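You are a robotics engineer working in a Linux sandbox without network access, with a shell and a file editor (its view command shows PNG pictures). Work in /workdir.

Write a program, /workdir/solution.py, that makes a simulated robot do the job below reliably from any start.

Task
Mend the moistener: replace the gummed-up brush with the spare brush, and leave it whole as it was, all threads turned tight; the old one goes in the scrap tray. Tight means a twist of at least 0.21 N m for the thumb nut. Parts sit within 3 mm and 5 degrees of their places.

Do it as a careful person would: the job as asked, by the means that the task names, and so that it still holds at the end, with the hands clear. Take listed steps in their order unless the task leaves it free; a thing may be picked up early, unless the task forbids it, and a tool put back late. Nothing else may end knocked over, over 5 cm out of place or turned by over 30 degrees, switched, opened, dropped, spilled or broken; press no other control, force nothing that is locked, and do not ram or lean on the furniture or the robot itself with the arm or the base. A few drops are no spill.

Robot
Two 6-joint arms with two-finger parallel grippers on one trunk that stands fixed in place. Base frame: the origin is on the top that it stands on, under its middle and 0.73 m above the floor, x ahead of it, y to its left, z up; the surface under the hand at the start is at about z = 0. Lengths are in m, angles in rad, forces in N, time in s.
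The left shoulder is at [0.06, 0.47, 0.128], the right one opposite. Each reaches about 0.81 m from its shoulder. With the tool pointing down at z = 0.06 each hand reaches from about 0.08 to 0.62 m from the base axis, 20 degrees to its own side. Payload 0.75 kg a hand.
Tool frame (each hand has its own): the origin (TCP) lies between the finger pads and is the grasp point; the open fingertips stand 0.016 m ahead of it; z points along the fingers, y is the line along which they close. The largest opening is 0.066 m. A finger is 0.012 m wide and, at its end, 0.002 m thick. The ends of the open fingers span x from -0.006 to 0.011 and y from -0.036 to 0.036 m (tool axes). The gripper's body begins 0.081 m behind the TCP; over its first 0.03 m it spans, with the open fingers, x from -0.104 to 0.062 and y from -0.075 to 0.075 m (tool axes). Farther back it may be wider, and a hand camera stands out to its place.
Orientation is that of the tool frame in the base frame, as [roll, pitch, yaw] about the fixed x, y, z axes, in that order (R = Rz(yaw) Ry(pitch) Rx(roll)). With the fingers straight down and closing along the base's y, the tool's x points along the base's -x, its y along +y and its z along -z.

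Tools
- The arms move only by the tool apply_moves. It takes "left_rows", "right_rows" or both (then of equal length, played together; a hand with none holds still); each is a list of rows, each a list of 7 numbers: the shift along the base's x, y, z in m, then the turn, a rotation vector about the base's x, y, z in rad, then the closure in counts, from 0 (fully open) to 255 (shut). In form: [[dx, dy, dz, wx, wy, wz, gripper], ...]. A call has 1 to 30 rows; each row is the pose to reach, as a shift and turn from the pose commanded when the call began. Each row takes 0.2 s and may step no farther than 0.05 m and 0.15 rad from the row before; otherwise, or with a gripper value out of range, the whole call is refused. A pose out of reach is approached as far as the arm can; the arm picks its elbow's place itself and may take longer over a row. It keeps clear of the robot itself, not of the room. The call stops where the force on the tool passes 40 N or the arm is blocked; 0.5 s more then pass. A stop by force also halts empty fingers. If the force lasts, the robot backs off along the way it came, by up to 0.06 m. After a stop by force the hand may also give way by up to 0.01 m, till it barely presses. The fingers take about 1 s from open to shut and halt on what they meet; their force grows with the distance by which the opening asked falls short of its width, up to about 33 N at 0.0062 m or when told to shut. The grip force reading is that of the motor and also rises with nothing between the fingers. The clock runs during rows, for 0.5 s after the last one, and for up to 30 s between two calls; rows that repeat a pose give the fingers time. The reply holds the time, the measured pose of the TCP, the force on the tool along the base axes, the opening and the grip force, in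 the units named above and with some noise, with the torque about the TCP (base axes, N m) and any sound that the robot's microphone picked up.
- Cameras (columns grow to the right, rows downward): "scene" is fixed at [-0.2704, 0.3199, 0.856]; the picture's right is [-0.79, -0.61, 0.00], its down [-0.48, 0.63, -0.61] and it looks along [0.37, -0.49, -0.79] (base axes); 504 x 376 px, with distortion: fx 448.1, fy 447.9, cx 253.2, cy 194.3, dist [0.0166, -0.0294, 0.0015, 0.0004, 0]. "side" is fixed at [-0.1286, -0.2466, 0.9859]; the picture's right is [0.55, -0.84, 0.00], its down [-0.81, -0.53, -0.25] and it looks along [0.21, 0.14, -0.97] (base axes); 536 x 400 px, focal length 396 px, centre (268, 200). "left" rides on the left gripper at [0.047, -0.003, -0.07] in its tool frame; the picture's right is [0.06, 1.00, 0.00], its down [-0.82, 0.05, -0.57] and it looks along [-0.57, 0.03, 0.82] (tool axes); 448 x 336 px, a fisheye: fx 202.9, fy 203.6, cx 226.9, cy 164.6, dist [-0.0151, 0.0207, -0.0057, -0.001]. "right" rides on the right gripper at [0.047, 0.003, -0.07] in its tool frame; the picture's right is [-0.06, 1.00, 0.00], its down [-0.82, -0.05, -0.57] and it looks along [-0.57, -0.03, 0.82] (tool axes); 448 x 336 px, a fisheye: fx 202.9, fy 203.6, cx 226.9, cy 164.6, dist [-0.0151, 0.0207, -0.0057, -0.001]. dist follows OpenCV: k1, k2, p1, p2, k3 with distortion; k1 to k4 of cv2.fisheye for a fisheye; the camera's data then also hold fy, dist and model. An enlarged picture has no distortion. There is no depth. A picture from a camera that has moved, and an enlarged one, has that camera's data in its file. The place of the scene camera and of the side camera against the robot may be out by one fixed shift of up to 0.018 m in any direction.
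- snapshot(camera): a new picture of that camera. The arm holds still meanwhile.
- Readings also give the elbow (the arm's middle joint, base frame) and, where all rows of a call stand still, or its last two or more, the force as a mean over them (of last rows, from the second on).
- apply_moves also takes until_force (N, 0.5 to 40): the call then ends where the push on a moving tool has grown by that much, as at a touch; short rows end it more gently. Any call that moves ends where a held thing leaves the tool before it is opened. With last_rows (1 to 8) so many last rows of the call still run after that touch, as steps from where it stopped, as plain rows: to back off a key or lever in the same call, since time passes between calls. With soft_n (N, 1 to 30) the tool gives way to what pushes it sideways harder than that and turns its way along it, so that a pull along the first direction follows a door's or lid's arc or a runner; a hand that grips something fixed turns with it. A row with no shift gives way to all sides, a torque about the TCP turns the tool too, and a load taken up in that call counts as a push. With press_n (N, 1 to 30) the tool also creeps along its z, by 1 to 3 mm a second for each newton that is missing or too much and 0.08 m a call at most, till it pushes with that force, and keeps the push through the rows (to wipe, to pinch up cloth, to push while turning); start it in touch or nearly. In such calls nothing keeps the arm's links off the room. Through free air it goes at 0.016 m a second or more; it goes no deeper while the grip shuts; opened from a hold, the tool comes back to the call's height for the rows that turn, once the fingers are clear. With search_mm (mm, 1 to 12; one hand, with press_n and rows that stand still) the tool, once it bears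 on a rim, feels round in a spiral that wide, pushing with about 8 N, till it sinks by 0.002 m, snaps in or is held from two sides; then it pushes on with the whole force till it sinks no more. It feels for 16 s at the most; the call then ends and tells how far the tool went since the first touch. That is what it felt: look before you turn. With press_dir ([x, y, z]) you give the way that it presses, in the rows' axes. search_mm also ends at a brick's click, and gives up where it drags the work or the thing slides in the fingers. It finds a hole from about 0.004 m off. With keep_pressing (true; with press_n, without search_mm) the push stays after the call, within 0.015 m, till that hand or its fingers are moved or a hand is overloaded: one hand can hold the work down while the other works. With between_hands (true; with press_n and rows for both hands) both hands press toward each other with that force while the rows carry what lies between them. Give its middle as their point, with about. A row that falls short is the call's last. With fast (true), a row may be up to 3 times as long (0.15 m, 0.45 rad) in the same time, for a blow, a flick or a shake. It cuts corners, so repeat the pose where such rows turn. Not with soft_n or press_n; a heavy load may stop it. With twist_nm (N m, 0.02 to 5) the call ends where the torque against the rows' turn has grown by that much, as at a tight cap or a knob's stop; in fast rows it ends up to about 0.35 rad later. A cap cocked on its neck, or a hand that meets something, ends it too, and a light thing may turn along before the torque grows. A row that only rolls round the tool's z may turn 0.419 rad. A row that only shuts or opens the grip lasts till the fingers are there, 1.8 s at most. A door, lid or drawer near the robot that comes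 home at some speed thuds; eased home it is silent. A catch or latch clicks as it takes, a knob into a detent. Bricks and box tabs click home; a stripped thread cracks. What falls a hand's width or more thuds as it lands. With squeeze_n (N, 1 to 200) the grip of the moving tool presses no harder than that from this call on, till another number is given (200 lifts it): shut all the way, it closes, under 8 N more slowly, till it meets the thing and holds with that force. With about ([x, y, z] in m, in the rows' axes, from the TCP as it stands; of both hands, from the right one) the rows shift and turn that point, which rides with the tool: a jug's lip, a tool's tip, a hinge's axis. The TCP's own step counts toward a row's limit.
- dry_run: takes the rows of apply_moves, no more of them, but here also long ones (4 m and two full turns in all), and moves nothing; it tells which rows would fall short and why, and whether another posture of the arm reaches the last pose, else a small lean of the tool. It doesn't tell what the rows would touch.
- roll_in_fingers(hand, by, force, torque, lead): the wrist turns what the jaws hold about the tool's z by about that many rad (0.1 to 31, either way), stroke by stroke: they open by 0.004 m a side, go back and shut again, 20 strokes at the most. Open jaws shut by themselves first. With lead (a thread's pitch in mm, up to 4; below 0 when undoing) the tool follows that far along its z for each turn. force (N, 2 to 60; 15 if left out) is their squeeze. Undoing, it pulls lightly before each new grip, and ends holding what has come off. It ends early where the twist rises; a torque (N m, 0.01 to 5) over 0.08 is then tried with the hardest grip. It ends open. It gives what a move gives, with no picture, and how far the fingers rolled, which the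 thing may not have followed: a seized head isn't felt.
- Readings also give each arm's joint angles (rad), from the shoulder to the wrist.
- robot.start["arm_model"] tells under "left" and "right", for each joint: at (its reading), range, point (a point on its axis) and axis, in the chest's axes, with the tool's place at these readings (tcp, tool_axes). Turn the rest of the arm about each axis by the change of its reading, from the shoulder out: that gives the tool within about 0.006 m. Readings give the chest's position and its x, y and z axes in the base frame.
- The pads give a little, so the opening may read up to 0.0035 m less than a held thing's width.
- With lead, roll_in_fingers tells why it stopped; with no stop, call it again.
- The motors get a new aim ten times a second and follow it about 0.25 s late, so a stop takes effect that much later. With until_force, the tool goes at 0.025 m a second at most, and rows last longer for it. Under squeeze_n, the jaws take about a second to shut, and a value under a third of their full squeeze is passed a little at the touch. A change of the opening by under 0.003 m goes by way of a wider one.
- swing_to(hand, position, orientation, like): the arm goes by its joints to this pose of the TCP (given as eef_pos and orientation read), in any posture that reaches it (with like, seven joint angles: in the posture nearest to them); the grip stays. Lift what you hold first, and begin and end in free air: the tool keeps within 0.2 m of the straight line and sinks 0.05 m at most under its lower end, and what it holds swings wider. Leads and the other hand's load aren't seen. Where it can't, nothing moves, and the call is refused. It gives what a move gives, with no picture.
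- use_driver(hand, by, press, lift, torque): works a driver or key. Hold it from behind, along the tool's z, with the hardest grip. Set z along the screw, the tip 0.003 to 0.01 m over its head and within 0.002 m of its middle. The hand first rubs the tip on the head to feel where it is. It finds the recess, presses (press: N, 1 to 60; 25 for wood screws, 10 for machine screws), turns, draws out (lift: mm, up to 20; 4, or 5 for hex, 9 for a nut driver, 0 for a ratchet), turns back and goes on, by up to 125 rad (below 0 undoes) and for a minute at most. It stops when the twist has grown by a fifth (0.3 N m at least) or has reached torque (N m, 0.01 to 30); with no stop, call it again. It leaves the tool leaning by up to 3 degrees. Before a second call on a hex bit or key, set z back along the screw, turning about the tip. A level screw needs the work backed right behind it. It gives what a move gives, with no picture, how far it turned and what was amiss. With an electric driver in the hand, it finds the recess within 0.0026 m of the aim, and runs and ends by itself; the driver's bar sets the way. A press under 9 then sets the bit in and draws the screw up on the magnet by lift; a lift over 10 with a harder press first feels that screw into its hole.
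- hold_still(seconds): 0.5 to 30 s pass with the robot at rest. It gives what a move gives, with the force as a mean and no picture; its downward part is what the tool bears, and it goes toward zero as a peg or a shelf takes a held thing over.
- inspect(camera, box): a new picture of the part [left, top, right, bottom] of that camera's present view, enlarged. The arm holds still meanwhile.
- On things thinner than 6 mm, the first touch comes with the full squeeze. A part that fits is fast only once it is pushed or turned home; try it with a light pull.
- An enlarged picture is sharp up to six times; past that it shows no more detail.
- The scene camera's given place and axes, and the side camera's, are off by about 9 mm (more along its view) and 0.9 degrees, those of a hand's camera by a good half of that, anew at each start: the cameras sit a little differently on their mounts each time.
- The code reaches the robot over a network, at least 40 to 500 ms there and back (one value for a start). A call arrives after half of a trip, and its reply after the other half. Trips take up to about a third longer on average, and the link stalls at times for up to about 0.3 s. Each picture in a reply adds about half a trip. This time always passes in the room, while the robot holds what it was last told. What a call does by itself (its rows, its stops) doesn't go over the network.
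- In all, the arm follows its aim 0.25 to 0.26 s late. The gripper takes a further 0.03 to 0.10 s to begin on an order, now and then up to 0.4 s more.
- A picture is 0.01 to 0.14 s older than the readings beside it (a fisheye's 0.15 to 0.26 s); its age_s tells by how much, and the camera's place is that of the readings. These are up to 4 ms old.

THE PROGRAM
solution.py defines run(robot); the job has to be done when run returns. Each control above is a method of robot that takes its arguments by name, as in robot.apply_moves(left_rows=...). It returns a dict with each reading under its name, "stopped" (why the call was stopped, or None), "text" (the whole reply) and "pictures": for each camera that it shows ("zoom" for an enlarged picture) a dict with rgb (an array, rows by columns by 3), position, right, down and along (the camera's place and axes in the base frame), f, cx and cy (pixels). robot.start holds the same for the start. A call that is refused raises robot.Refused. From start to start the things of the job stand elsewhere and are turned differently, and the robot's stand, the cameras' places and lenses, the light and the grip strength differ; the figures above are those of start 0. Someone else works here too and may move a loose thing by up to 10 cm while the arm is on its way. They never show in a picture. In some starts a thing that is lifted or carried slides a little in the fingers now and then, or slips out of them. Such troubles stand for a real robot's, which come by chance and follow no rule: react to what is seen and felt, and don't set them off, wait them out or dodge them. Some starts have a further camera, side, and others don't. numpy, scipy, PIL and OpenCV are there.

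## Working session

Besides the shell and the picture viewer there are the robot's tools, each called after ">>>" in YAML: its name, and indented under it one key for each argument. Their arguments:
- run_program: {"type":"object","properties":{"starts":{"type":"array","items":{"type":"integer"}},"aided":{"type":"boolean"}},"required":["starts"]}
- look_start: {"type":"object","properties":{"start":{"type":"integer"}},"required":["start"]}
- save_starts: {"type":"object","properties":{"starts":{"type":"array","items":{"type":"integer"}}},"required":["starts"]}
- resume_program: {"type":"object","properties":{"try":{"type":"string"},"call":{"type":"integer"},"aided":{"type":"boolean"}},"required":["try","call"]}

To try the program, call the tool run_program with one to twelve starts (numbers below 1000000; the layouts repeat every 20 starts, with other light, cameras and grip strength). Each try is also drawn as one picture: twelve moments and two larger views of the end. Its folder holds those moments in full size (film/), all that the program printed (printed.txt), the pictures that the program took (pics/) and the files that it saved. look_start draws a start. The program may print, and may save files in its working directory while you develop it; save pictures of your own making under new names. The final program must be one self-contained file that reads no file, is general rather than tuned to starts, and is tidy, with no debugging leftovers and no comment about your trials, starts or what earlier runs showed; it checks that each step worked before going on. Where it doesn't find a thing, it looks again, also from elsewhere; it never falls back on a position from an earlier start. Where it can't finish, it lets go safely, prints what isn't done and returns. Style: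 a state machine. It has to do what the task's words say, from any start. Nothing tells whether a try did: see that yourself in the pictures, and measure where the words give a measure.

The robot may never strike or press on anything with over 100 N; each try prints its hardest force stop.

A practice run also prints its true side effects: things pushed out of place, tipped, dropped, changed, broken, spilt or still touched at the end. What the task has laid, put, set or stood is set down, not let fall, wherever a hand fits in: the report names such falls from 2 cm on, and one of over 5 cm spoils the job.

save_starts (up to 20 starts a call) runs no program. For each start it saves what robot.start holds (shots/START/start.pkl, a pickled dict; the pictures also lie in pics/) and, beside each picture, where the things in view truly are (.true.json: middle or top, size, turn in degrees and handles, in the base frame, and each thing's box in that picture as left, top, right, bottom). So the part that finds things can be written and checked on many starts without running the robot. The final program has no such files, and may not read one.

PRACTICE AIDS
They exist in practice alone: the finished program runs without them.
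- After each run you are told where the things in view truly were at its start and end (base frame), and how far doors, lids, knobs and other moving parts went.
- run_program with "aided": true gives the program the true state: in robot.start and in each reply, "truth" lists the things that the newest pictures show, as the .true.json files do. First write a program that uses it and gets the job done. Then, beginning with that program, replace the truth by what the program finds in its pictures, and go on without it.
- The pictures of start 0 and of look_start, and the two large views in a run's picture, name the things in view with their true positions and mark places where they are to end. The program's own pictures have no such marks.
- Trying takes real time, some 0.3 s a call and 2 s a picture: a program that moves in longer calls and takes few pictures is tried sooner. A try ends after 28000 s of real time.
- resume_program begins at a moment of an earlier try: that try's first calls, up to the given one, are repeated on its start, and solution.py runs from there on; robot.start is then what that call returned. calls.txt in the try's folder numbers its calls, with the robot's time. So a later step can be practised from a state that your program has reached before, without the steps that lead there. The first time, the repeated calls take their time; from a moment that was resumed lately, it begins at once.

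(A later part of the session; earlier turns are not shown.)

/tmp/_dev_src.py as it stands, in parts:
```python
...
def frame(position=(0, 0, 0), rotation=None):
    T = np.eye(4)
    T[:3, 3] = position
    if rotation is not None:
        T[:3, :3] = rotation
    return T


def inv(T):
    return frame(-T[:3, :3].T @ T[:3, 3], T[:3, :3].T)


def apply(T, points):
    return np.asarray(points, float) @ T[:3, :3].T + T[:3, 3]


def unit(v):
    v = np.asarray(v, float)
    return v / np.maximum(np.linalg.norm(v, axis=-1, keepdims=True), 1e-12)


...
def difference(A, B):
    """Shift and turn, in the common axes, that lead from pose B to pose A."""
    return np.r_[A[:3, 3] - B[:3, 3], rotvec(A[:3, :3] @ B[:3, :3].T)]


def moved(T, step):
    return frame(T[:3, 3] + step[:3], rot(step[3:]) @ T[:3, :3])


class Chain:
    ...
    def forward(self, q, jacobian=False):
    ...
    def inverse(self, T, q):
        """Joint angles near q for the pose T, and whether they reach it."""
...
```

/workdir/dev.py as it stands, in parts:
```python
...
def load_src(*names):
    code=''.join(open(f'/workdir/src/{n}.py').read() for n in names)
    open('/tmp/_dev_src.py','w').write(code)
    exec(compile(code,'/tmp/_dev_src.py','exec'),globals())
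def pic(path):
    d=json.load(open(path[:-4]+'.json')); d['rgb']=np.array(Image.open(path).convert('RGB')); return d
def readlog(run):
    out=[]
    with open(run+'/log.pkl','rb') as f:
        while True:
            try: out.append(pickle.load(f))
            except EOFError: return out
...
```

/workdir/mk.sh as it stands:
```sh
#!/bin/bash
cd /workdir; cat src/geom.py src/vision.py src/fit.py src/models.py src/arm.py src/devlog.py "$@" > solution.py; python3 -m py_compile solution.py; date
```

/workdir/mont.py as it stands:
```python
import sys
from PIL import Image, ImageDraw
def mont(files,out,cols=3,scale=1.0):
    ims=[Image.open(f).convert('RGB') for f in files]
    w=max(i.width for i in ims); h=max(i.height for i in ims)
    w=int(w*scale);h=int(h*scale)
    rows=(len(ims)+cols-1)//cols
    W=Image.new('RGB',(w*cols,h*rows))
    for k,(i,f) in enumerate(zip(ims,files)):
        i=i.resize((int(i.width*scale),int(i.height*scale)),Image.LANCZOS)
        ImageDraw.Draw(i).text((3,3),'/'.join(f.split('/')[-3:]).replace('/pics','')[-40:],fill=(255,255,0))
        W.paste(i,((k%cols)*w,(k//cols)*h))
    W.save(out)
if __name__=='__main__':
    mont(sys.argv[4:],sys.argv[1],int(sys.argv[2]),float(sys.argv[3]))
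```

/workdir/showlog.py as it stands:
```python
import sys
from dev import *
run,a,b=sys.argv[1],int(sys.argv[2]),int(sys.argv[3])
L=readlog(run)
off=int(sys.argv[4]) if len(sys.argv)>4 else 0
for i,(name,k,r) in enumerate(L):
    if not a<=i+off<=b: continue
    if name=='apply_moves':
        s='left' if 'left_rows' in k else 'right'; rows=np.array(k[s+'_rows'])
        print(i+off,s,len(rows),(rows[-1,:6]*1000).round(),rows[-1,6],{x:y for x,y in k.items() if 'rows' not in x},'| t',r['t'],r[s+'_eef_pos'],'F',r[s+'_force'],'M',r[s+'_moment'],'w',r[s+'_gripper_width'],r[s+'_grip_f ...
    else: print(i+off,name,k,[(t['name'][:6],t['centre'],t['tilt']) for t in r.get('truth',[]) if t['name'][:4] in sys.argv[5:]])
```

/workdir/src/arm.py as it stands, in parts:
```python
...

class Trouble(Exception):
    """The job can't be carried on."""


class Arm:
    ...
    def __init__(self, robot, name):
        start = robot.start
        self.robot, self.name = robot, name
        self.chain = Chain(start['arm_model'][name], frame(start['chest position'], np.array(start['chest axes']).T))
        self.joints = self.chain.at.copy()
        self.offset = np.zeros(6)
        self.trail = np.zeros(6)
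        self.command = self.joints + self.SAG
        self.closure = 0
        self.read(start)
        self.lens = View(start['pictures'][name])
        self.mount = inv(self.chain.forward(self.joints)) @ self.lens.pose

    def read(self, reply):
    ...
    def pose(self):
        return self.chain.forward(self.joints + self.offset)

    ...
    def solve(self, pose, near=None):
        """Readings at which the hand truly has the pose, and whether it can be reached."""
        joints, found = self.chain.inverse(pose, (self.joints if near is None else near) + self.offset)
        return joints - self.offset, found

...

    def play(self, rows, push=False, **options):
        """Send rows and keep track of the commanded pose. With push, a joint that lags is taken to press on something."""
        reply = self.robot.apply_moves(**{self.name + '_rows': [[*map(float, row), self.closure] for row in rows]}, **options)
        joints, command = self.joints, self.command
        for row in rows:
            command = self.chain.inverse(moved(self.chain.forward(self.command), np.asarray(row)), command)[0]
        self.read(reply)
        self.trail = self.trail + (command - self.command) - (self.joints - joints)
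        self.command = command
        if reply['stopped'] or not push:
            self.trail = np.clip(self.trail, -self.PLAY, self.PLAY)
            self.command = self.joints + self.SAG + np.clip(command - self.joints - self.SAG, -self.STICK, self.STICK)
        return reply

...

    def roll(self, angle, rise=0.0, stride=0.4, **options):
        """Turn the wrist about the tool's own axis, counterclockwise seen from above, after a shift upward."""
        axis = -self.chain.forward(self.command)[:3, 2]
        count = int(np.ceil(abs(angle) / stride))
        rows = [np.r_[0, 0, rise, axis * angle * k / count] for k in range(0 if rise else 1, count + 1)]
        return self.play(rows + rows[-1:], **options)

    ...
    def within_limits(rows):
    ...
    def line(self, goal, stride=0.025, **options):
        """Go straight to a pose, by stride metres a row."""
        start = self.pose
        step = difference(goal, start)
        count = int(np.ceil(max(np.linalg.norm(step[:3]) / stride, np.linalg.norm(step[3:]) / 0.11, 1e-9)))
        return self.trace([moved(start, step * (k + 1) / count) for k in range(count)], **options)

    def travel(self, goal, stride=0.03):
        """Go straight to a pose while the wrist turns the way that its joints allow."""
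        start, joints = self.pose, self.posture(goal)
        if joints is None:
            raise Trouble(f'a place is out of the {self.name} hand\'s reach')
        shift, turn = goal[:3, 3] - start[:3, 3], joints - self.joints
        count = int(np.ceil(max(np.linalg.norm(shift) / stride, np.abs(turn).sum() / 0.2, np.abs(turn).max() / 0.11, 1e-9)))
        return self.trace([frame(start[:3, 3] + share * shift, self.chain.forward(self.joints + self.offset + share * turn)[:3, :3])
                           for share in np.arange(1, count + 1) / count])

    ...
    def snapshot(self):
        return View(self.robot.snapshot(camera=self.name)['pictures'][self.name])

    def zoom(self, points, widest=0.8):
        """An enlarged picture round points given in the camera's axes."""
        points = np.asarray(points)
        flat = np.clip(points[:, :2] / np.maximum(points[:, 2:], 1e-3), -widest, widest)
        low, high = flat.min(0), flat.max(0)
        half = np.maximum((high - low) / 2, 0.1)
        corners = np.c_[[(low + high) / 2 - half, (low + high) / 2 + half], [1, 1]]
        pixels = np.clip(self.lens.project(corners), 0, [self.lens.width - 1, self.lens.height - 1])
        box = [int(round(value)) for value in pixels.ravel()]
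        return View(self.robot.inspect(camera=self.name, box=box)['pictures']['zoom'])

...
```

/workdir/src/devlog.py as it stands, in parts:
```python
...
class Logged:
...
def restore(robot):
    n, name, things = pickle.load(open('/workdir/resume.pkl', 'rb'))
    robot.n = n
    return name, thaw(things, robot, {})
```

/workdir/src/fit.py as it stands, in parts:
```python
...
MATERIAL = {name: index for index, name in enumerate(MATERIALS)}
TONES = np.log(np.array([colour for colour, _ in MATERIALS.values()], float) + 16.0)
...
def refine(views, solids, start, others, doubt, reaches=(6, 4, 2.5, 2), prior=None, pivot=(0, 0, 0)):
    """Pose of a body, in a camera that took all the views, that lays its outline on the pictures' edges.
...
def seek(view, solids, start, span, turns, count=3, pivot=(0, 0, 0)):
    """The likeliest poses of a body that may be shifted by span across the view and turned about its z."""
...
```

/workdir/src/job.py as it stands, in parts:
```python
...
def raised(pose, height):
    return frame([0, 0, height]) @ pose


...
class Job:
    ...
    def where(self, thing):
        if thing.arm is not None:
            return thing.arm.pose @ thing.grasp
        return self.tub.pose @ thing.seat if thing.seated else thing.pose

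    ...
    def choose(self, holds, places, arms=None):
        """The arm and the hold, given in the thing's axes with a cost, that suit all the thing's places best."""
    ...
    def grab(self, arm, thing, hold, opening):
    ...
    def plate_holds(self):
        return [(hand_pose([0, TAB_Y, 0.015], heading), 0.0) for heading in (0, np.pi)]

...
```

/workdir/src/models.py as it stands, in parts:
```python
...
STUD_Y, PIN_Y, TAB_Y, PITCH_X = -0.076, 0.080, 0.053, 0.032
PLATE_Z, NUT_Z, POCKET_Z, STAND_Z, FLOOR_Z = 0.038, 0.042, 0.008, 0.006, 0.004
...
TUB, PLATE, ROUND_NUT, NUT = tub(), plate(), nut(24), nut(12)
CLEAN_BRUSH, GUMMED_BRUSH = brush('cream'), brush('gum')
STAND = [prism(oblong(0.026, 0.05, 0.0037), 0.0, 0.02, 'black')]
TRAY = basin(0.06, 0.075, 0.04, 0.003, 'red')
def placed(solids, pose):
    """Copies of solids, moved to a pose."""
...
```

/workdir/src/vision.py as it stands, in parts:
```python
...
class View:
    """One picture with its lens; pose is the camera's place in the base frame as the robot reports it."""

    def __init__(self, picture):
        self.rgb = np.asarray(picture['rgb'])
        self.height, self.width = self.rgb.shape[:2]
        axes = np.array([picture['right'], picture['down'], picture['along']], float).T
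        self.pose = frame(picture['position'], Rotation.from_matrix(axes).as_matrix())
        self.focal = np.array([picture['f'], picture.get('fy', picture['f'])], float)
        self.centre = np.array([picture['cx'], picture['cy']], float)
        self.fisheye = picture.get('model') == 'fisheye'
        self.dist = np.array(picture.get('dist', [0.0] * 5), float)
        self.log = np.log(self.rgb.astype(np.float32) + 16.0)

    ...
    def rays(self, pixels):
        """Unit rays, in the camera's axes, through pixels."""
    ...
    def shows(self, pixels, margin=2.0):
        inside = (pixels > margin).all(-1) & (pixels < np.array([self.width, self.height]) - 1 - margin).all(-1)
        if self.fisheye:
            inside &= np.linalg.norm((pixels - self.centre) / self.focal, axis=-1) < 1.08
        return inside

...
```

```bash
cd /workdir && cat > exp8.py <<'E'

def run(robot):
    robot = Logged(robot)
    state, job = restore(robot)
    arm, hold = job.choose(job.plate_holds(), [job.where(job.plate)])
    job.grab(arm, job.plate, hold, 0.019)
    start=arm.pose
    for h in (0.008,0.025,0.035,0.045,0.055,0.065,0.075):
        arm.line(raised(start,h),0.008)
        print(h,arm.pose[2,3]-start[2,3],arm.width,arm.reply['stopped'],[(t['centre'],t['tilt'],t['foot_top_z']) for t in robot.snapshot(camera='left')['truth'] if t['name']=='keeper plate'])
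    for k in range(6):
        arm.line(raised(start,0.075+0.03*(k%2)),0.008)
        print(arm.pose[2,3]-start[2,3],arm.width,arm.reply['stopped'],[(t['centre'],t['tilt'],t['foot_top_z']) for t in robot.snapshot(camera='left')['truth'] if t['name']=='keeper plate'])
E
cp runs/011_start2/cp_086_take_plate.pkl resume.pkl; ./mk.sh src/job.py exp8.py
```

```text
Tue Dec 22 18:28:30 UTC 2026
```

>>> resume_program:
  try: "011_start2"
  call: 86
  aided: true

```text
start 2: the program ran to its end; ended at 169 s after 42 calls; force stops 0; side effects: none; picture: runs/012_start2/film.png
truly, at the start (base frame, m): clean brush middle [0.208, 0.05, 0.044], turned -90.0 degrees; spare brush middle [0.358, -0.159, 0.042], turned -76.0 degrees; clean brush middle [0.272, 0.05, 0.044], turned -90.0 degrees; keeper plate middle [0.24, 0.05, 0.056], turned -90.0 degrees; thumb nut middle [0.24, -0.026, 0.055], turned -90.0 degrees; gummed-up brush middle [0.24, 0.05, 0.044], turned -90.0 degrees; wet scrap top [0.23, 0.29, 0.004], turned -90.0 degrees; brush stand middle [0.358, -0.159, 0.01], turned -76.0 degrees; scrap tray middle [0.23, 0.29, 0.02], turned -90.0 degrees; leaflet middle [0.589, -0.022, 0.133], turned -80.0 degrees
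truly, at the end (base frame, m): clean brush middle [0.208, 0.05, 0.044], turned -90.0 degrees; spare brush middle [0.358, -0.159, 0.042], turned -76.0 degrees; clean brush middle [0.272, 0.05, 0.044], turned -90.0 degrees; keeper plate middle [0.24, 0.05, 0.056], turned -90.0 degrees; thumb nut middle [0.193, -0.3, 0.013], turned -24.0 degrees; gummed-up brush middle [0.24, 0.05, 0.044], turned -90.0 degrees; wet scrap top [0.23, 0.29, 0.004], turned -90.0 degrees; scrap tray middle [0.23, 0.29, 0.02], turned -90.0 degrees; brush stand middle [0.358, -0.159, 0.01], turned -76.0 degrees; leaflet middle [0.589, -0.022, 0.133], turned -80.0 degrees
   chose left 0.02 [-1.  0.  0.]
   saw moistener 0.89 [  8.   11.9  -4.7  52.  -15.2  23.7]
   saw moistener 0.84 [ 0.3 -0.2  0.4  1.1  8.9 -0. ]
   grabbed keeper plate 0.0112
0.008 0.005297478332163319 0.0112 None [([0.239, 0.05, 0.062], 0, [0.043, 0.081])]
0.025 0.02621796037646132 0.0135 None [([0.24, 0.05, 0.058], 1, [0.038, 0.077])]
0.035 0.03462367090283455 0.0 stopped in row 2 (left hand): the held thing left the tool; the commanded pose is now the measured one [([0.24, 0.05, 0.056], 0, [0.038, 0.074])]
0.045 0.0371972469755211 0.0 None [([0.24, 0.05, 0.056], 0, [0.038, 0.074])]
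0.055 0.051194435677460653 0.0 None [([0.24, 0.05, 0.056], 0, [0.038, 0.074])]
0.065 0.06402126883792594 0.0 None [([0.24, 0.05, 0.056], 0, [0.038, 0.074])]
0.075 0.074566337487698 0.0 None [([0.24, 0.05, 0.056], 0, [0.038, 0.074])]
0.07536915037270536 0.0 None [([0.24, 0.05, 0.056], 0, [0.038, 0.074])]
0.10531206147525912 0.0 None [([0.24, 0.05, 0.056], 0, [0.038, 0.074])]
0.07664844274457969 0.0 None [([0.24, 0.05, 0.056], 0, [0.038, 0.074])]
0.10524110701006448 0.0 None [([0.24, 0.05, 0.056], 0, [0.038, 0.074])]
0.07629163837153938 0.0 None [([0.24, 0.05, 0.056], 0, [0.038, 0.074])]
0.10378497211062146 0.0 None [([0.24, 0.05, 0.056], 0, [0.038, 0.074])]
```

```bash
cd /workdir && python3 showlog.py runs/012_start2 95 108 86 keep | cut -c1-250; python3 showlog.py runs/010_start2 112 128 0 keep | cut -c1-250; cd runs/012_start2/pics; ls *.png | tr '\n' ' '
```

```text
95 inspect {'camera': 'left', 'box': [106, 43, 297, 169]} [('keeper', [0.24, 0.05, 0.056], 0)]
96 left 1 [-0.  2. -8.  8. 13. -0.] 182.0 {} | t 144.7 [0.249, 0.1092, 0.0984] F [0.4, -2.5, 5.3] M [0.32, 0.07, -0.03] w 0.0185 0.0  
97 left 3 [ -0.   0. -22.   0.  -0.  -1.] 182.0 {} | t 145.9 [0.2493, 0.1099, 0.0762] F [0.8, -3.0, 5.4] M [0.26, 0.16, 0.05] w 0.0185 0.0  
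98 left 1 [ -1.  -1. -13.  -2.  -3.  -2.] 182.0 {} | t 146.8 [0.2493, 0.1095, 0.0633] F [1.5, -2.0, 5.9] M [0.22, 0.22, 0.01] w 0.0187 0.1  
99 left 1 [  0.  -2.  15. -32. -17.   2.] 182.0 {} | t 147.6 [0.2498, 0.1096, 0.0631] F [6.0, -12.0, -1.7] M [0.28, 0.07, -0.07] w 0.0186 0.0  
100 left 1 [ -0.  -2.   6. -12.  -2.  -4.] 182.0 {} | t 148.4 [0.2492, 0.1099, 0.0652] F [2.9, -2.7, -4.7] M [0.02, -0.07, -0.04] w 0.0186 0.2  
101 left 1 [-0. -2.  2. -8. -0. -2.] 182.0 {} | t 149.4 [0.2484, 0.1082, 0.0687] F [2.1, -4.0, -4.2] M [0.24, 0.0, -0.01] w 0.0186 0.0  
102 left 1 [0. 0. 0. 0. 0. 0.] 255.0 {} | t 150.4 [0.2486, 0.1086, 0.0701] F [2.7, -3.4, 0.0] M [0.17, 0.1, 0.05] w 0.0112 33.1  
103 left 2 [-0.  0. 11. -4. -2.  1.] 255.0 {} | t 151.4 [0.2479, 0.1093, 0.0755] F [0.2, 1.2, -9.1] M [-0.25, -0.15, 0.0] w 0.0112 32.9  
104 snapshot {'camera': 'left'} [('keeper', [0.239, 0.05, 0.062], 0)]
105 left 3 [ 1.  0. 20. -6. -2.  6.] 255.0 {} | t 152.9 [0.2478, 0.1085, 0.0965] F [-0.8, 0.9, -7.9] M [-0.22, -0.2, -0.01] w 0.0135 0.8  
106 snapshot {'camera': 'left'} [('keeper', [0.24, 0.05, 0.058], 1)]
107 left 2 [ 1.  1. 12.  2. -3.  5.] 255.0 {} | t 154.1 [0.2485, 0.1076, 0.1049] F [1.4, -1.8, 4.3] M [0.26, 0.2, 0.02] w 0.0 22.6 stopped in row 2 (left hand): the held thing left the tool; the commanded pose is now the measured one 
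108 snapshot {'camera': 'left'} [('keeper', [0.24, 0.05, 0.056], 0)]
112 left 1 [  1.  -2.   9. -25.  -6.   4.] 178.0 {} | t 148.4 [0.2454, 0.1099, 0.0639] F [-0.8, 8.6, -1.3] M [-0.27, -0.21, -0.05] w 0.0193 0.0  
113 left 1 [  1.  -1.   7. -18.  -5.   1.] 178.0 {} | t 149.3 [0.2455, 0.1098, 0.0642] F [-1.1, 7.2, -4.8] M [-0.31, -0.17, -0.01] w 0.0194 0.1  
114 left 1 [0. 0. 0. 0. 0. 0.] 255.0 {} | t 150.3 [0.2445, 0.1087, 0.0645] F [2.3, -0.8, -0.7] M [0.38, 0.12, -0.01] w 0.0116 33.1  
115 snapshot {'camera': 'left'} [('keeper', [0.24, 0.049, 0.057], 0)]
116 left 2 [ 0.  1.  9.  1.  0. -0.] 255.0 {} | t 151.5 [0.2442, 0.1087, 0.0692] F [-0.4, 2.6, -10.0] M [-0.21, -0.15, -0.03] w 0.0116 33.3  
117 snapshot {'camera': 'left'} [('keeper', [0.24, 0.049, 0.061], 0)]
118 snapshot {'camera': 'left'} [('keeper', [0.24, 0.049, 0.061], 0)]
119 inspect {'camera': 'left', 'box': [106, 43, 314, 201]} [('keeper', [0.24, 0.049, 0.061], 0)]
120 left 3 [ 1.  1. 15. -4. -4.  1.] 255.0 {} | t 153.5 [0.2452, 0.108, 0.0845] F [-1.1, 1.3, -9.2] M [-0.14, -0.19, -0.02] w 0.0116 32.9  
121 snapshot {'camera': 'left'} [('keeper', [0.24, 0.049, 0.077], 0)]
122 snapshot {'camera': 'left'} [('keeper', [0.24, 0.049, 0.077], 0)]
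123 inspect {'camera': 'left', 'box': [106, 43, 314, 202]} [('keeper', [0.24, 0.049, 0.077], 0)]
124 left 3 [ 1.  1. 17. -6. -6.  5.] 255.0 {} | t 155.4 [0.2462, 0.1086, 0.1016] F [0.5, 0.8, -8.1] M [-0.27, -0.09, -0.02] w 0.0116 33.1  
125 snapshot {'camera': 'left'} [('keeper', [0.242, 0.05, 0.094], 1)]
126 snapshot {'camera': 'left'} [('keeper', [0.242, 0.049, 0.094], 1)]
127 inspect {'camera': 'left', 'box': [106, 43, 314, 201]} [('keeper', [0.242, 0.049, 0.095], 1)]
128 left 4 [-2.  2. 26.  5. -0.  0.] 255.0 {} | t 157.5 [0.2462, 0.1094, 0.1272] F [-0.1, 1.5, -9.1] M [-0.21, -0.13, 0.04] w 0.0116 32.6  
109_scene.png 115_left.png 116_zoom.png 118_left.png 119_zoom.png 129_left.png 131_left.png 133_left.png 135_left.png 138_left.png 140_left.png 142_left.png 144_left.png 146_left.png 148_left.png 151_left.png 153_left.png 155_left.png 
```

```bash
cd /workdir && P=runs/011_start2/pics; python3 mont.py pics/m.png 4 0.8 $P/204_right.png $P/205_zoom.png $P/216_right.png $P/217_zoom.png $P/219_zoom.png $P/304_right.png $P/305_zoom.png $P/308_zoom.png $P/324_right.png $P/337_right.png $P/340_zoom.png $P/183_right.png
```

```text
(no output)
```

View /workdir/pics/m.png

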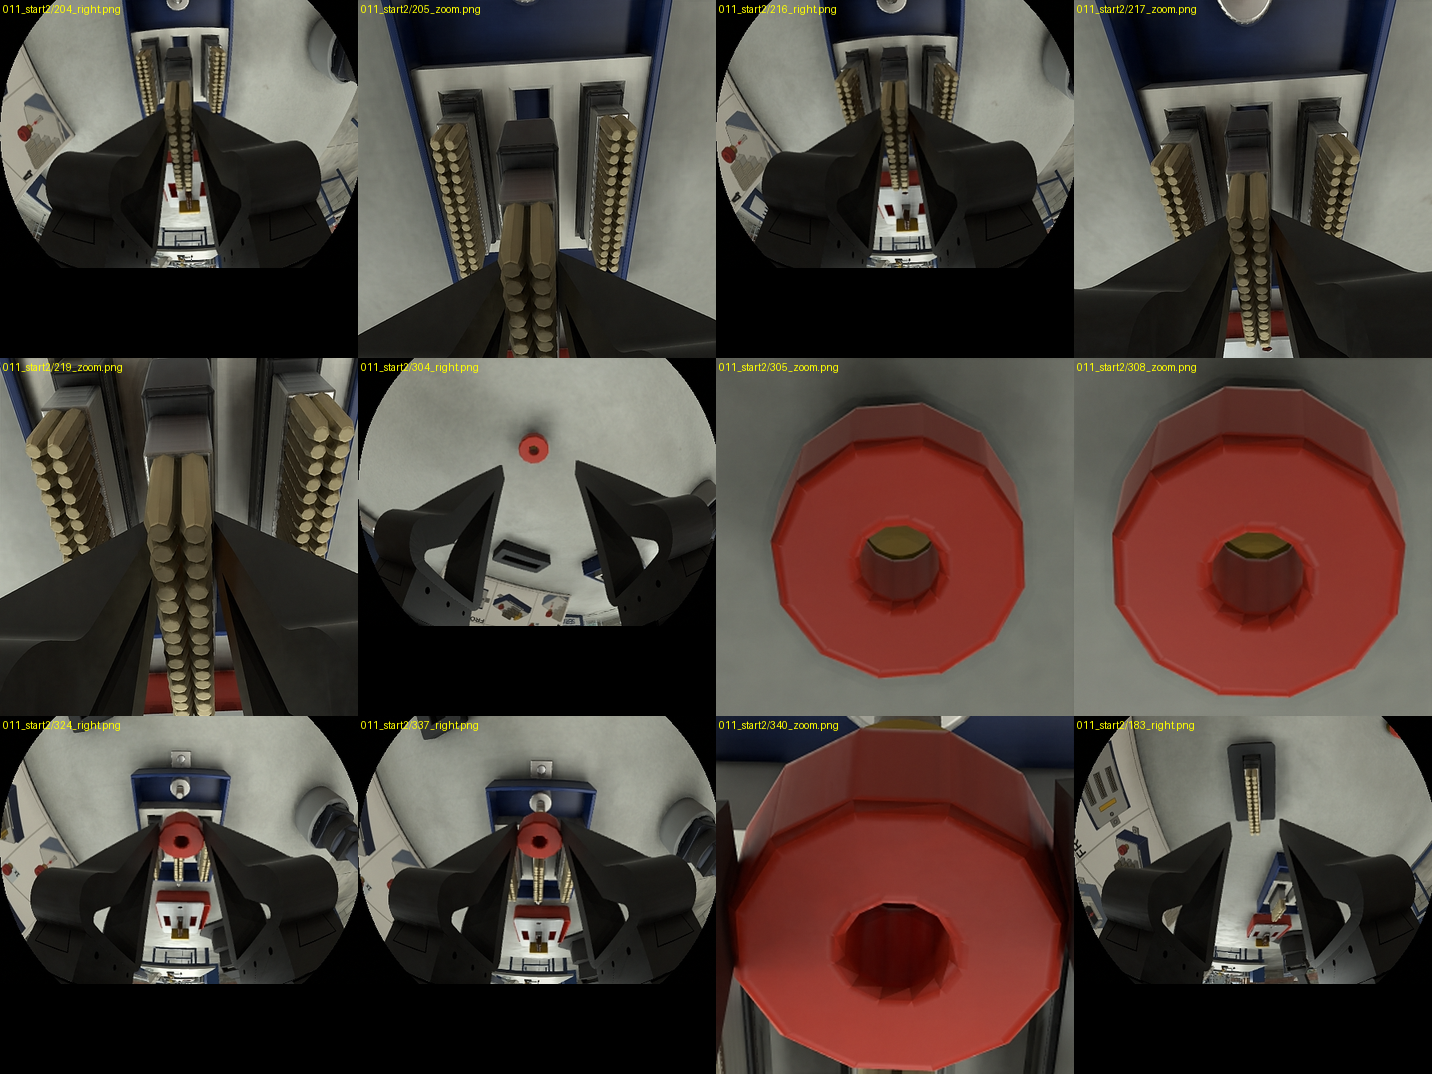

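```bash
cd /workdir && df -h . | tail -1; du -sh runs; python3 - <<'E'
from dev import *
import json
for r,z in (('011_start2','219'),('011_start2','340'),('011_start2','205'),('011_start2','305')):
    d=json.load(open(f'runs/{r}/pics/{z}_zoom.json')); print({k:d[k] for k in d if k in('f','cx','cy','width','height','box','along')})
L=readlog('runs/011_start2')
for i,(n,k,r) in enumerate(L):
    if n=='inspect' and 170<i<200 or n=='inspect' and i>268: p=r['pictures']['zoom']; print(i,k['box'],round(p['f']),round(p['cx']),round(p['cy']),'x',np.round([-p['cx']/p['f'],(448-p['cx'])/p['f']],3),'y',np.round([-p['cy']/p['f'],(448-p['cy'])/p['f']],3),'ang',np.round((np.array(k['box'])-[227,165,227,165])/203,3))
E
```

```text
/dev/vda        252G  1.6G   80G   2% /
160M	runs
{'along': [-0.0237, 0.6786, -0.7342], 'f': 484.1, 'cx': 232.8, 'cy': 275.1}
{'along': [-0.0549, 0.649, -0.7588], 'f': 1487.1, 'cx': 223.4, 'cy': 341.5}
{'along': [-0.0471, 0.6752, -0.7361], 'f': 413.6, 'cx': 220.6, 'cy': 385.6}
{'along': [0.3477, 0.4753, -0.8082], 'f': 1671.3, 'cx': 287.8, 'cy': 667.6}
172 [204, 58, 241, 236] 471 235 274 x [-0.499  0.451] y [-0.582  0.369] ang [-0.113 -0.527  0.069  0.35 ]
178 [141, 35, 315, 169] 414 221 386 x [-0.533  0.55 ] y [-0.932  0.151] ang [-0.424 -0.64   0.433  0.02 ]
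180 [205, 60, 243, 234] 484 232 275 x [-0.478  0.447] y [-0.568  0.357] ang [-0.108 -0.517  0.079  0.34 ]
189 [115, 41, 339, 202] 309 224 315 x [-0.724  0.726] y [-1.019  0.431] ang [-0.552 -0.611  0.552  0.182]
191 [205, 60, 242, 234] 484 233 275 x [-0.481  0.445] y [-0.568  0.357] ang [-0.108 -0.517  0.074  0.34 ]
273 [200, 94, 239, 131] 1671 288 668 x [-0.172  0.096] y [-0.399 -0.131] ang [-0.133 -0.35   0.059 -0.167]
276 [204, 100, 247, 145] 1671 236 581 x [-0.141  0.127] y [-0.347 -0.079] ang [-0.113 -0.32   0.099 -0.099]
287 [198, 120, 255, 178] 1539 227 346 x [-0.148  0.143] y [-0.225  0.067] ang [-0.143 -0.222  0.138  0.064]
293 [164, 66, 291, 215] 552 222 303 x [-0.402  0.409] y [-0.549  0.263] ang [-0.31  -0.488  0.315  0.246]
294 [206, 77, 244, 113] 1671 240 826 x [-0.144  0.124] y [-0.495 -0.226] ang [-0.103 -0.433  0.084 -0.256]
296 [199, 119, 255, 178] 1513 223 347 x [-0.148  0.148] y [-0.23   0.067] ang [-0.138 -0.227  0.138  0.064]
306 [160, 80, 298, 239] 518 217 240 x [-0.419  0.446] y [-0.463  0.402] ang [-0.33  -0.419  0.35   0.365]
308 [198, 119, 256, 179] 1487 223 342 x [-0.15   0.151] y [-0.23   0.072] ang [-0.143 -0.227  0.143  0.069]
```

```bash
cd /workdir && python3 - <<'E'
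s=open('src/arm.py').read()
s=s.replace('''class Trouble(Exception):
    """The job can't be carried on."""
''','''class Setback(Exception):
    """A step did not work and may be tried again."""


class Dropped(Exception):
    """What a hand held has left it."""
''').replace("raise Trouble(","raise Setback(")
s=s.replace("        self.closure = 0\n","        self.closure = 0\n        self.least_width = 0.0                                     # under this, the hand has lost its load\n")
a=s.index("    def play(self"); b=s.index("    def roll(")
s=s[:a]+'''    def play(self, rows, push=False, sliding=None, **options):
        """Send rows and keep track of the commanded pose. With push, a joint that lags is taken to press on something."""
        reply = self.robot.apply_moves(**{self.name + '_rows': [[*map(float, row), self.closure] for row in rows]}, **options)
        joints, command, origin = self.joints, self.command, self.chain.forward(self.command)
        for row in rows:
            command = self.chain.inverse(moved(origin, np.asarray(row)), command)[0]
        self.read(reply)
        self.trail = self.trail + (command - self.command) - (self.joints - joints)
        self.command = command
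        if sliding is not None:
            self.trail = np.where((self.joints - joints) * np.sign(sliding) > 0.0015, sliding, self.trail)
        if reply['stopped']:
            self.trail = np.zeros(6)
            self.command = self.joints + self.SAG
        elif not push:
            self.trail = np.clip(self.trail, -self.PLAY, self.PLAY)
            self.command = self.joints + self.SAG + np.clip(command - self.joints - self.SAG, -self.STICK, self.STICK)
        if self.width < self.least_width:
            self.least_width = 0.0
            raise Dropped()
        return reply

    def follow(self, poses, **options):
        """Play one row for each pose, leading each joint by what its friction will take."""
        origin = self.chain.forward(self.command)
        rows, joints, trail = [], self.joints, self.trail
        for pose in poses:
            goal = self.solve(pose, joints)[0]
            trail = np.clip(trail + (goal - joints) * self.PLAY / 0.002, -self.PLAY, self.PLAY)
            joints = goal
            rows.append(difference(self.chain.forward(self.command + goal - self.joints + trail - self.trail), origin))
        return self.play(self.within_limits(rows), sliding=trail, **options)

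'''+s[b:]
s=s.replace("half = np.maximum((high - low) / 2, 0.1)","half = np.maximum(0.58 * (high - low), 0.1)")
s=s.replace("        return View(self.robot.snapshot(camera=self.name)['pictures'][self.name])","        return View(self.robot.snapshot(camera=self.name)['pictures'][self.name], self.camera)")
s=s.replace("['pictures']['zoom'])","['pictures']['zoom'], self.camera)")
open('src/arm.py','w').write(s)

s=open('src/vision.py').read()
s=s.replace('''pose is the camera's place in the base frame as the robot reports it."""

    def __init__(self, picture):''','''pose is the camera's place in the base frame, as reported unless it is known better."""

    def __init__(self, picture, pose=None):''').replace("self.pose = frame(picture['position'], Rotation.from_matrix(axes).as_matrix())","self.pose = frame(picture['position'], Rotation.from_matrix(axes).as_matrix()) if pose is None else pose")
open('src/vision.py','w').write(s)
E
cat > src/find.py <<'E'

# ---------------------------------------------------------------- finding things by their colours

def colours(view):
    """Hue and brightness of each pixel against the bench's, and which pixels show anything."""
    grid = np.stack(np.meshgrid(np.arange(view.width), np.arange(view.height)), -1).astype(float)
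    valid = view.shows(grid, 0)
    log = cv2.GaussianBlur(view.log, (0, 0), 0.8)
    light = log.mean(-1)
    hue = log - light[..., None]
    bright = valid & (light > np.percentile(light[valid], 55))
    return hue - np.median(hue[bright], 0), light - np.median(light[bright]), valid


def patches(view, material):
    """Middle and area, in pixels, of each patch that has a material's colour."""
    hue, light, valid = colours(view)
    if material == 'black':
        mask = (light < -0.75) & (np.linalg.norm(hue, axis=-1) < 0.22)
    else:
        tone = TONES[MATERIAL[material]]
        want = tone - tone.mean()
        along = hue @ unit(want)
        share = along / np.linalg.norm(want)
        mask = (share > 0.5) & (share < 2.2) & (along > 0.93 * np.linalg.norm(hue, axis=-1))
    mask = cv2.morphologyEx((mask & valid).astype(np.uint8), cv2.MORPH_CLOSE, np.ones((3, 3), np.uint8))
    _, _, stats, middles = cv2.connectedComponentsWithStats(mask)
    return [(middle, area) for middle, area in zip(middles[1:], stats[1:, cv2.CC_STAT_AREA]) if area >= 6]


def hunt(view, solids, marks, rests, turns, scene, allowed):
    """Poses, best first and each with its agreement, at which a view seems to show a body lying in one of its rests.

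    A mark is a material of the body, the point where it is, and the least and most of it in sight (m^2)."""
    origin, to_camera, found = view.pose[:3, 3], inv(view.pose), []
    for material, point, least, most in marks:
        for middle, area in patches(view, material):
            ray = view.pose[:3, :3] @ view.rays(middle)
            for rest in rests:
                mark = apply(rest, point)
                distance = (mark[2] - origin[2]) / min(ray[2], -0.05)
                place = origin + distance * ray
                if not allowed(place) or not least < area * (distance / view.focal[0]) ** 2 < most:
                    continue
                lying = placed(solids, rest)
                for start in seek(view, lying, to_camera @ frame(place - mark), 0.35 * np.sqrt(most), turns, 2, mark):
                    pose, agreement = refine([view], lying, start, lambda _: scene, [0.02] * 3 + [0.08, 0.08, 0.1], (4, 3, 2), pivot=mark)
                    found.append((view.pose @ pose @ rest, agreement))
    return sorted(found, key=lambda item: -item[1])
E
cat > thunt.py <<'E'
from dev import *
load_src('geom','vision','fit','models','find')
from dev import *
S=TUB+placed(PLATE,frame([0,0,PLATE_Z]))+placed(ROUND_NUT,frame([0,STUD_Y,NUT_Z]))
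for k,b in((-1,CLEAN_BRUSH),(0,GUMMED_BRUSH),(1,CLEAN_BRUSH)): S+=placed(b,frame([k*PITCH_X,0,POCKET_Z]))
SP=STAND+placed(CLEAN_BRUSH,frame([0,0,STAND_Z]))
ok=lambda p:-0.1<p[0]<0.6 and abs(p[1])<0.65
jobs={'keeper plate':(S,[('yellow',(0,TAB_Y,0.065),1e-4,3e-3),('red',(0,STUD_Y,0.062),1.5e-4,1.5e-3)],np.arange(-.6,.61,.15)),
 'scrap tray':(TRAY,[('red',(0,0,0.02),5e-3,3.5e-2)],np.arange(-np.pi/2,np.pi/2,.15)),
 'spare brush':(SP,[('black',(0,0,0.015),1.5e-3,1.2e-2),('cream',(0,0,0.068),2e-4,2.5e-3)],np.arange(-np.pi/2,np.pi/2,.15))}
for s in map(int,sys.argv[1:]):
    T={}
    for f in glob.glob(f'shots/{s}/pics/*.true.json'):
        T.update({t['name']:t for t in json.load(open(f))['things']})
    for cam in('scene','side'):
        v=View(pic(f'shots/{s}/pics/000_{cam}.png')); out=f'{s} {cam:5s}'
        for name,(so,marks,turns) in jobs.items():
            t0=time.time(); F=hunt(v,so,marks,[np.eye(4)],turns,[],ok); dt=time.time()-t0
            c=np.array(T[name]['centre'][:2]); good=[f for f in F if np.linalg.norm(f[0][:2,3]-c)<.04]; bad=[f for f in F if np.linalg.norm(f[0][:2,3]-c)>=.04]
            g=''
            if good:
                y=np.degrees(np.arctan2(good[0][0][1,0],good[0][0][0,0]))-90-T[name]['yaw']; g='%.2f e%2.0f y%4.0f'%(good[0][1],1000*np.linalg.norm(good[0][0][:2,3]-c),(y+90)%180-90)
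            out+=' | %s %-15s bad %.2f %4.1fs'%(name[:5],g,bad[0][1] if bad else 0,dt)
        print(out,flush=True)
E
(python3 thunt.py 0 1 2 3 4 5 6 7 8 9 > /tmp/a.txt &  python3 thunt.py 10 11 12 13 14 15 16 17 18 19 > /tmp/b.txt; wait); cat /tmp/a.txt /tmp/b.txt
```

```text
0 scene | keepe 0.89 e 9 y  -1  bad 0.24  1.3s | scrap 0.80 e 8 y  -2  bad 0.00  0.7s | spare 0.47 e13 y  -0  bad 0.76  1.0s
0 side  | keepe 0.89 e 5 y  -0  bad 0.30  1.2s | scrap 0.87 e12 y   0  bad 0.00  0.4s | spare 0.83 e 4 y   0  bad 0.68  1.7s
1 scene | keepe 0.89 e18 y   1  bad 0.27  1.1s | scrap 0.80 e22 y   1  bad 0.00  0.9s | spare 0.90 e 7 y   2  bad 0.46  0.6s
1 side  | keepe 0.91 e12 y  -0  bad 0.41  1.3s | scrap 0.77 e 5 y  -0  bad 0.00  0.6s | spare 0.84 e12 y   0  bad 0.69  1.9s
2 scene | keepe 0.90 e16 y  -0  bad 0.00  0.8s | scrap 0.59 e10 y -90  bad 0.00  0.8s | spare 0.89 e21 y   1  bad 0.61  0.7s
2 side  | keepe 0.92 e 5 y   1  bad 0.34  1.1s | scrap 0.83 e15 y   0  bad 0.00  0.7s | spare 0.92 e 6 y  -0  bad 0.66  1.7s
3 scene | keepe 0.84 e12 y   0  bad 0.26  1.4s | scrap 0.78 e16 y  -0  bad 0.00  0.8s | spare 0.93 e14 y   2  bad 0.47  0.8s
3 side  | keepe 0.91 e 4 y  -1  bad 0.34  1.3s | scrap 0.81 e16 y  -1  bad 0.00  0.4s | spare 0.91 e 5 y   0  bad 0.61  1.4s
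4 scene | keepe 0.89 e14 y  -0  bad 0.25  1.0s | scrap 0.60 e27 y   0  bad 0.00  0.5s | spare 0.94 e15 y   0  bad 0.56  0.5s
4 side  | keepe 0.89 e29 y   0  bad 0.23  0.7s | scrap 0.75 e40 y  -0  bad 0.77  0.3s | spare 0.79 e28 y  -1  bad 0.64  1.0s
5 scene | keepe 0.87 e13 y   0  bad 0.27  0.7s | scrap 0.71 e26 y   1  bad 0.00  0.2s | spare 0.91 e 9 y  -0  bad 0.55  0.7s
5 side  | keepe 0.88 e 7 y   0  bad 0.20  0.8s | scrap 0.61 e 7 y  -0  bad 0.00  0.5s | spare 0.80 e 7 y  -0  bad 0.87  1.6s
6 scene | keepe 0.92 e12 y   0  bad 0.24  1.0s | scrap 0.75 e 9 y  -3  bad 0.00  0.4s | spare 0.77 e 4 y  -0  bad 0.60  1.5s
6 side  | keepe 0.85 e13 y  -1  bad 0.00  0.5s | scrap 0.70 e21 y  -1  bad 0.00  0.5s | spare 0.76 e12 y   1  bad 0.56  1.3s
7 scene | keepe 0.87 e19 y  -1  bad 0.29  1.0s | scrap 0.79 e19 y  -1  bad 0.00  0.6s | spare 0.95 e19 y  -1  bad 0.45  0.7s
7 side  | keepe 0.84 e12 y   0  bad 0.34  0.9s | scrap 0.62 e14 y   0  bad 0.00  0.4s | spare 0.82 e13 y  -0  bad 0.66  1.3s
8 scene | keepe 0.87 e11 y  -1  bad 0.31  0.6s | scrap 0.63 e17 y   0  bad 0.00  0.2s | spare 0.89 e11 y   1  bad 0.59  1.8s
8 side  | keepe 0.88 e16 y   0  bad 0.00  0.6s | scrap 0.67 e21 y   1  bad 0.00  0.9s | spare 0.89 e15 y   1  bad 0.60  1.0s
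9 scene | keepe 0.87 e13 y   0  bad 0.27  0.6s | scrap 0.82 e14 y  -1  bad 0.00  0.2s | spare 0.91 e12 y  -1  bad 0.63  1.3s
9 side  | keepe 0.90 e 5 y  -0  bad 0.22  0.6s | scrap 0.94 e 5 y   0  bad 0.00  0.3s | spare 0.95 e 7 y   0  bad 0.74  1.3sTraceback (most recent call last):
  File "/workdir/thunt.py", line 19, in <module>
    c=np.array(T[name]['centre'][:2]); good=[f for f in F if np.linalg.norm(f[0][:2,3]-c)<.04]; bad=[f for f in F if np.linalg.norm(f[0][:2,3]-c)>=.04]
               ~^^^^^^
KeyError: 'scrap tray'
```

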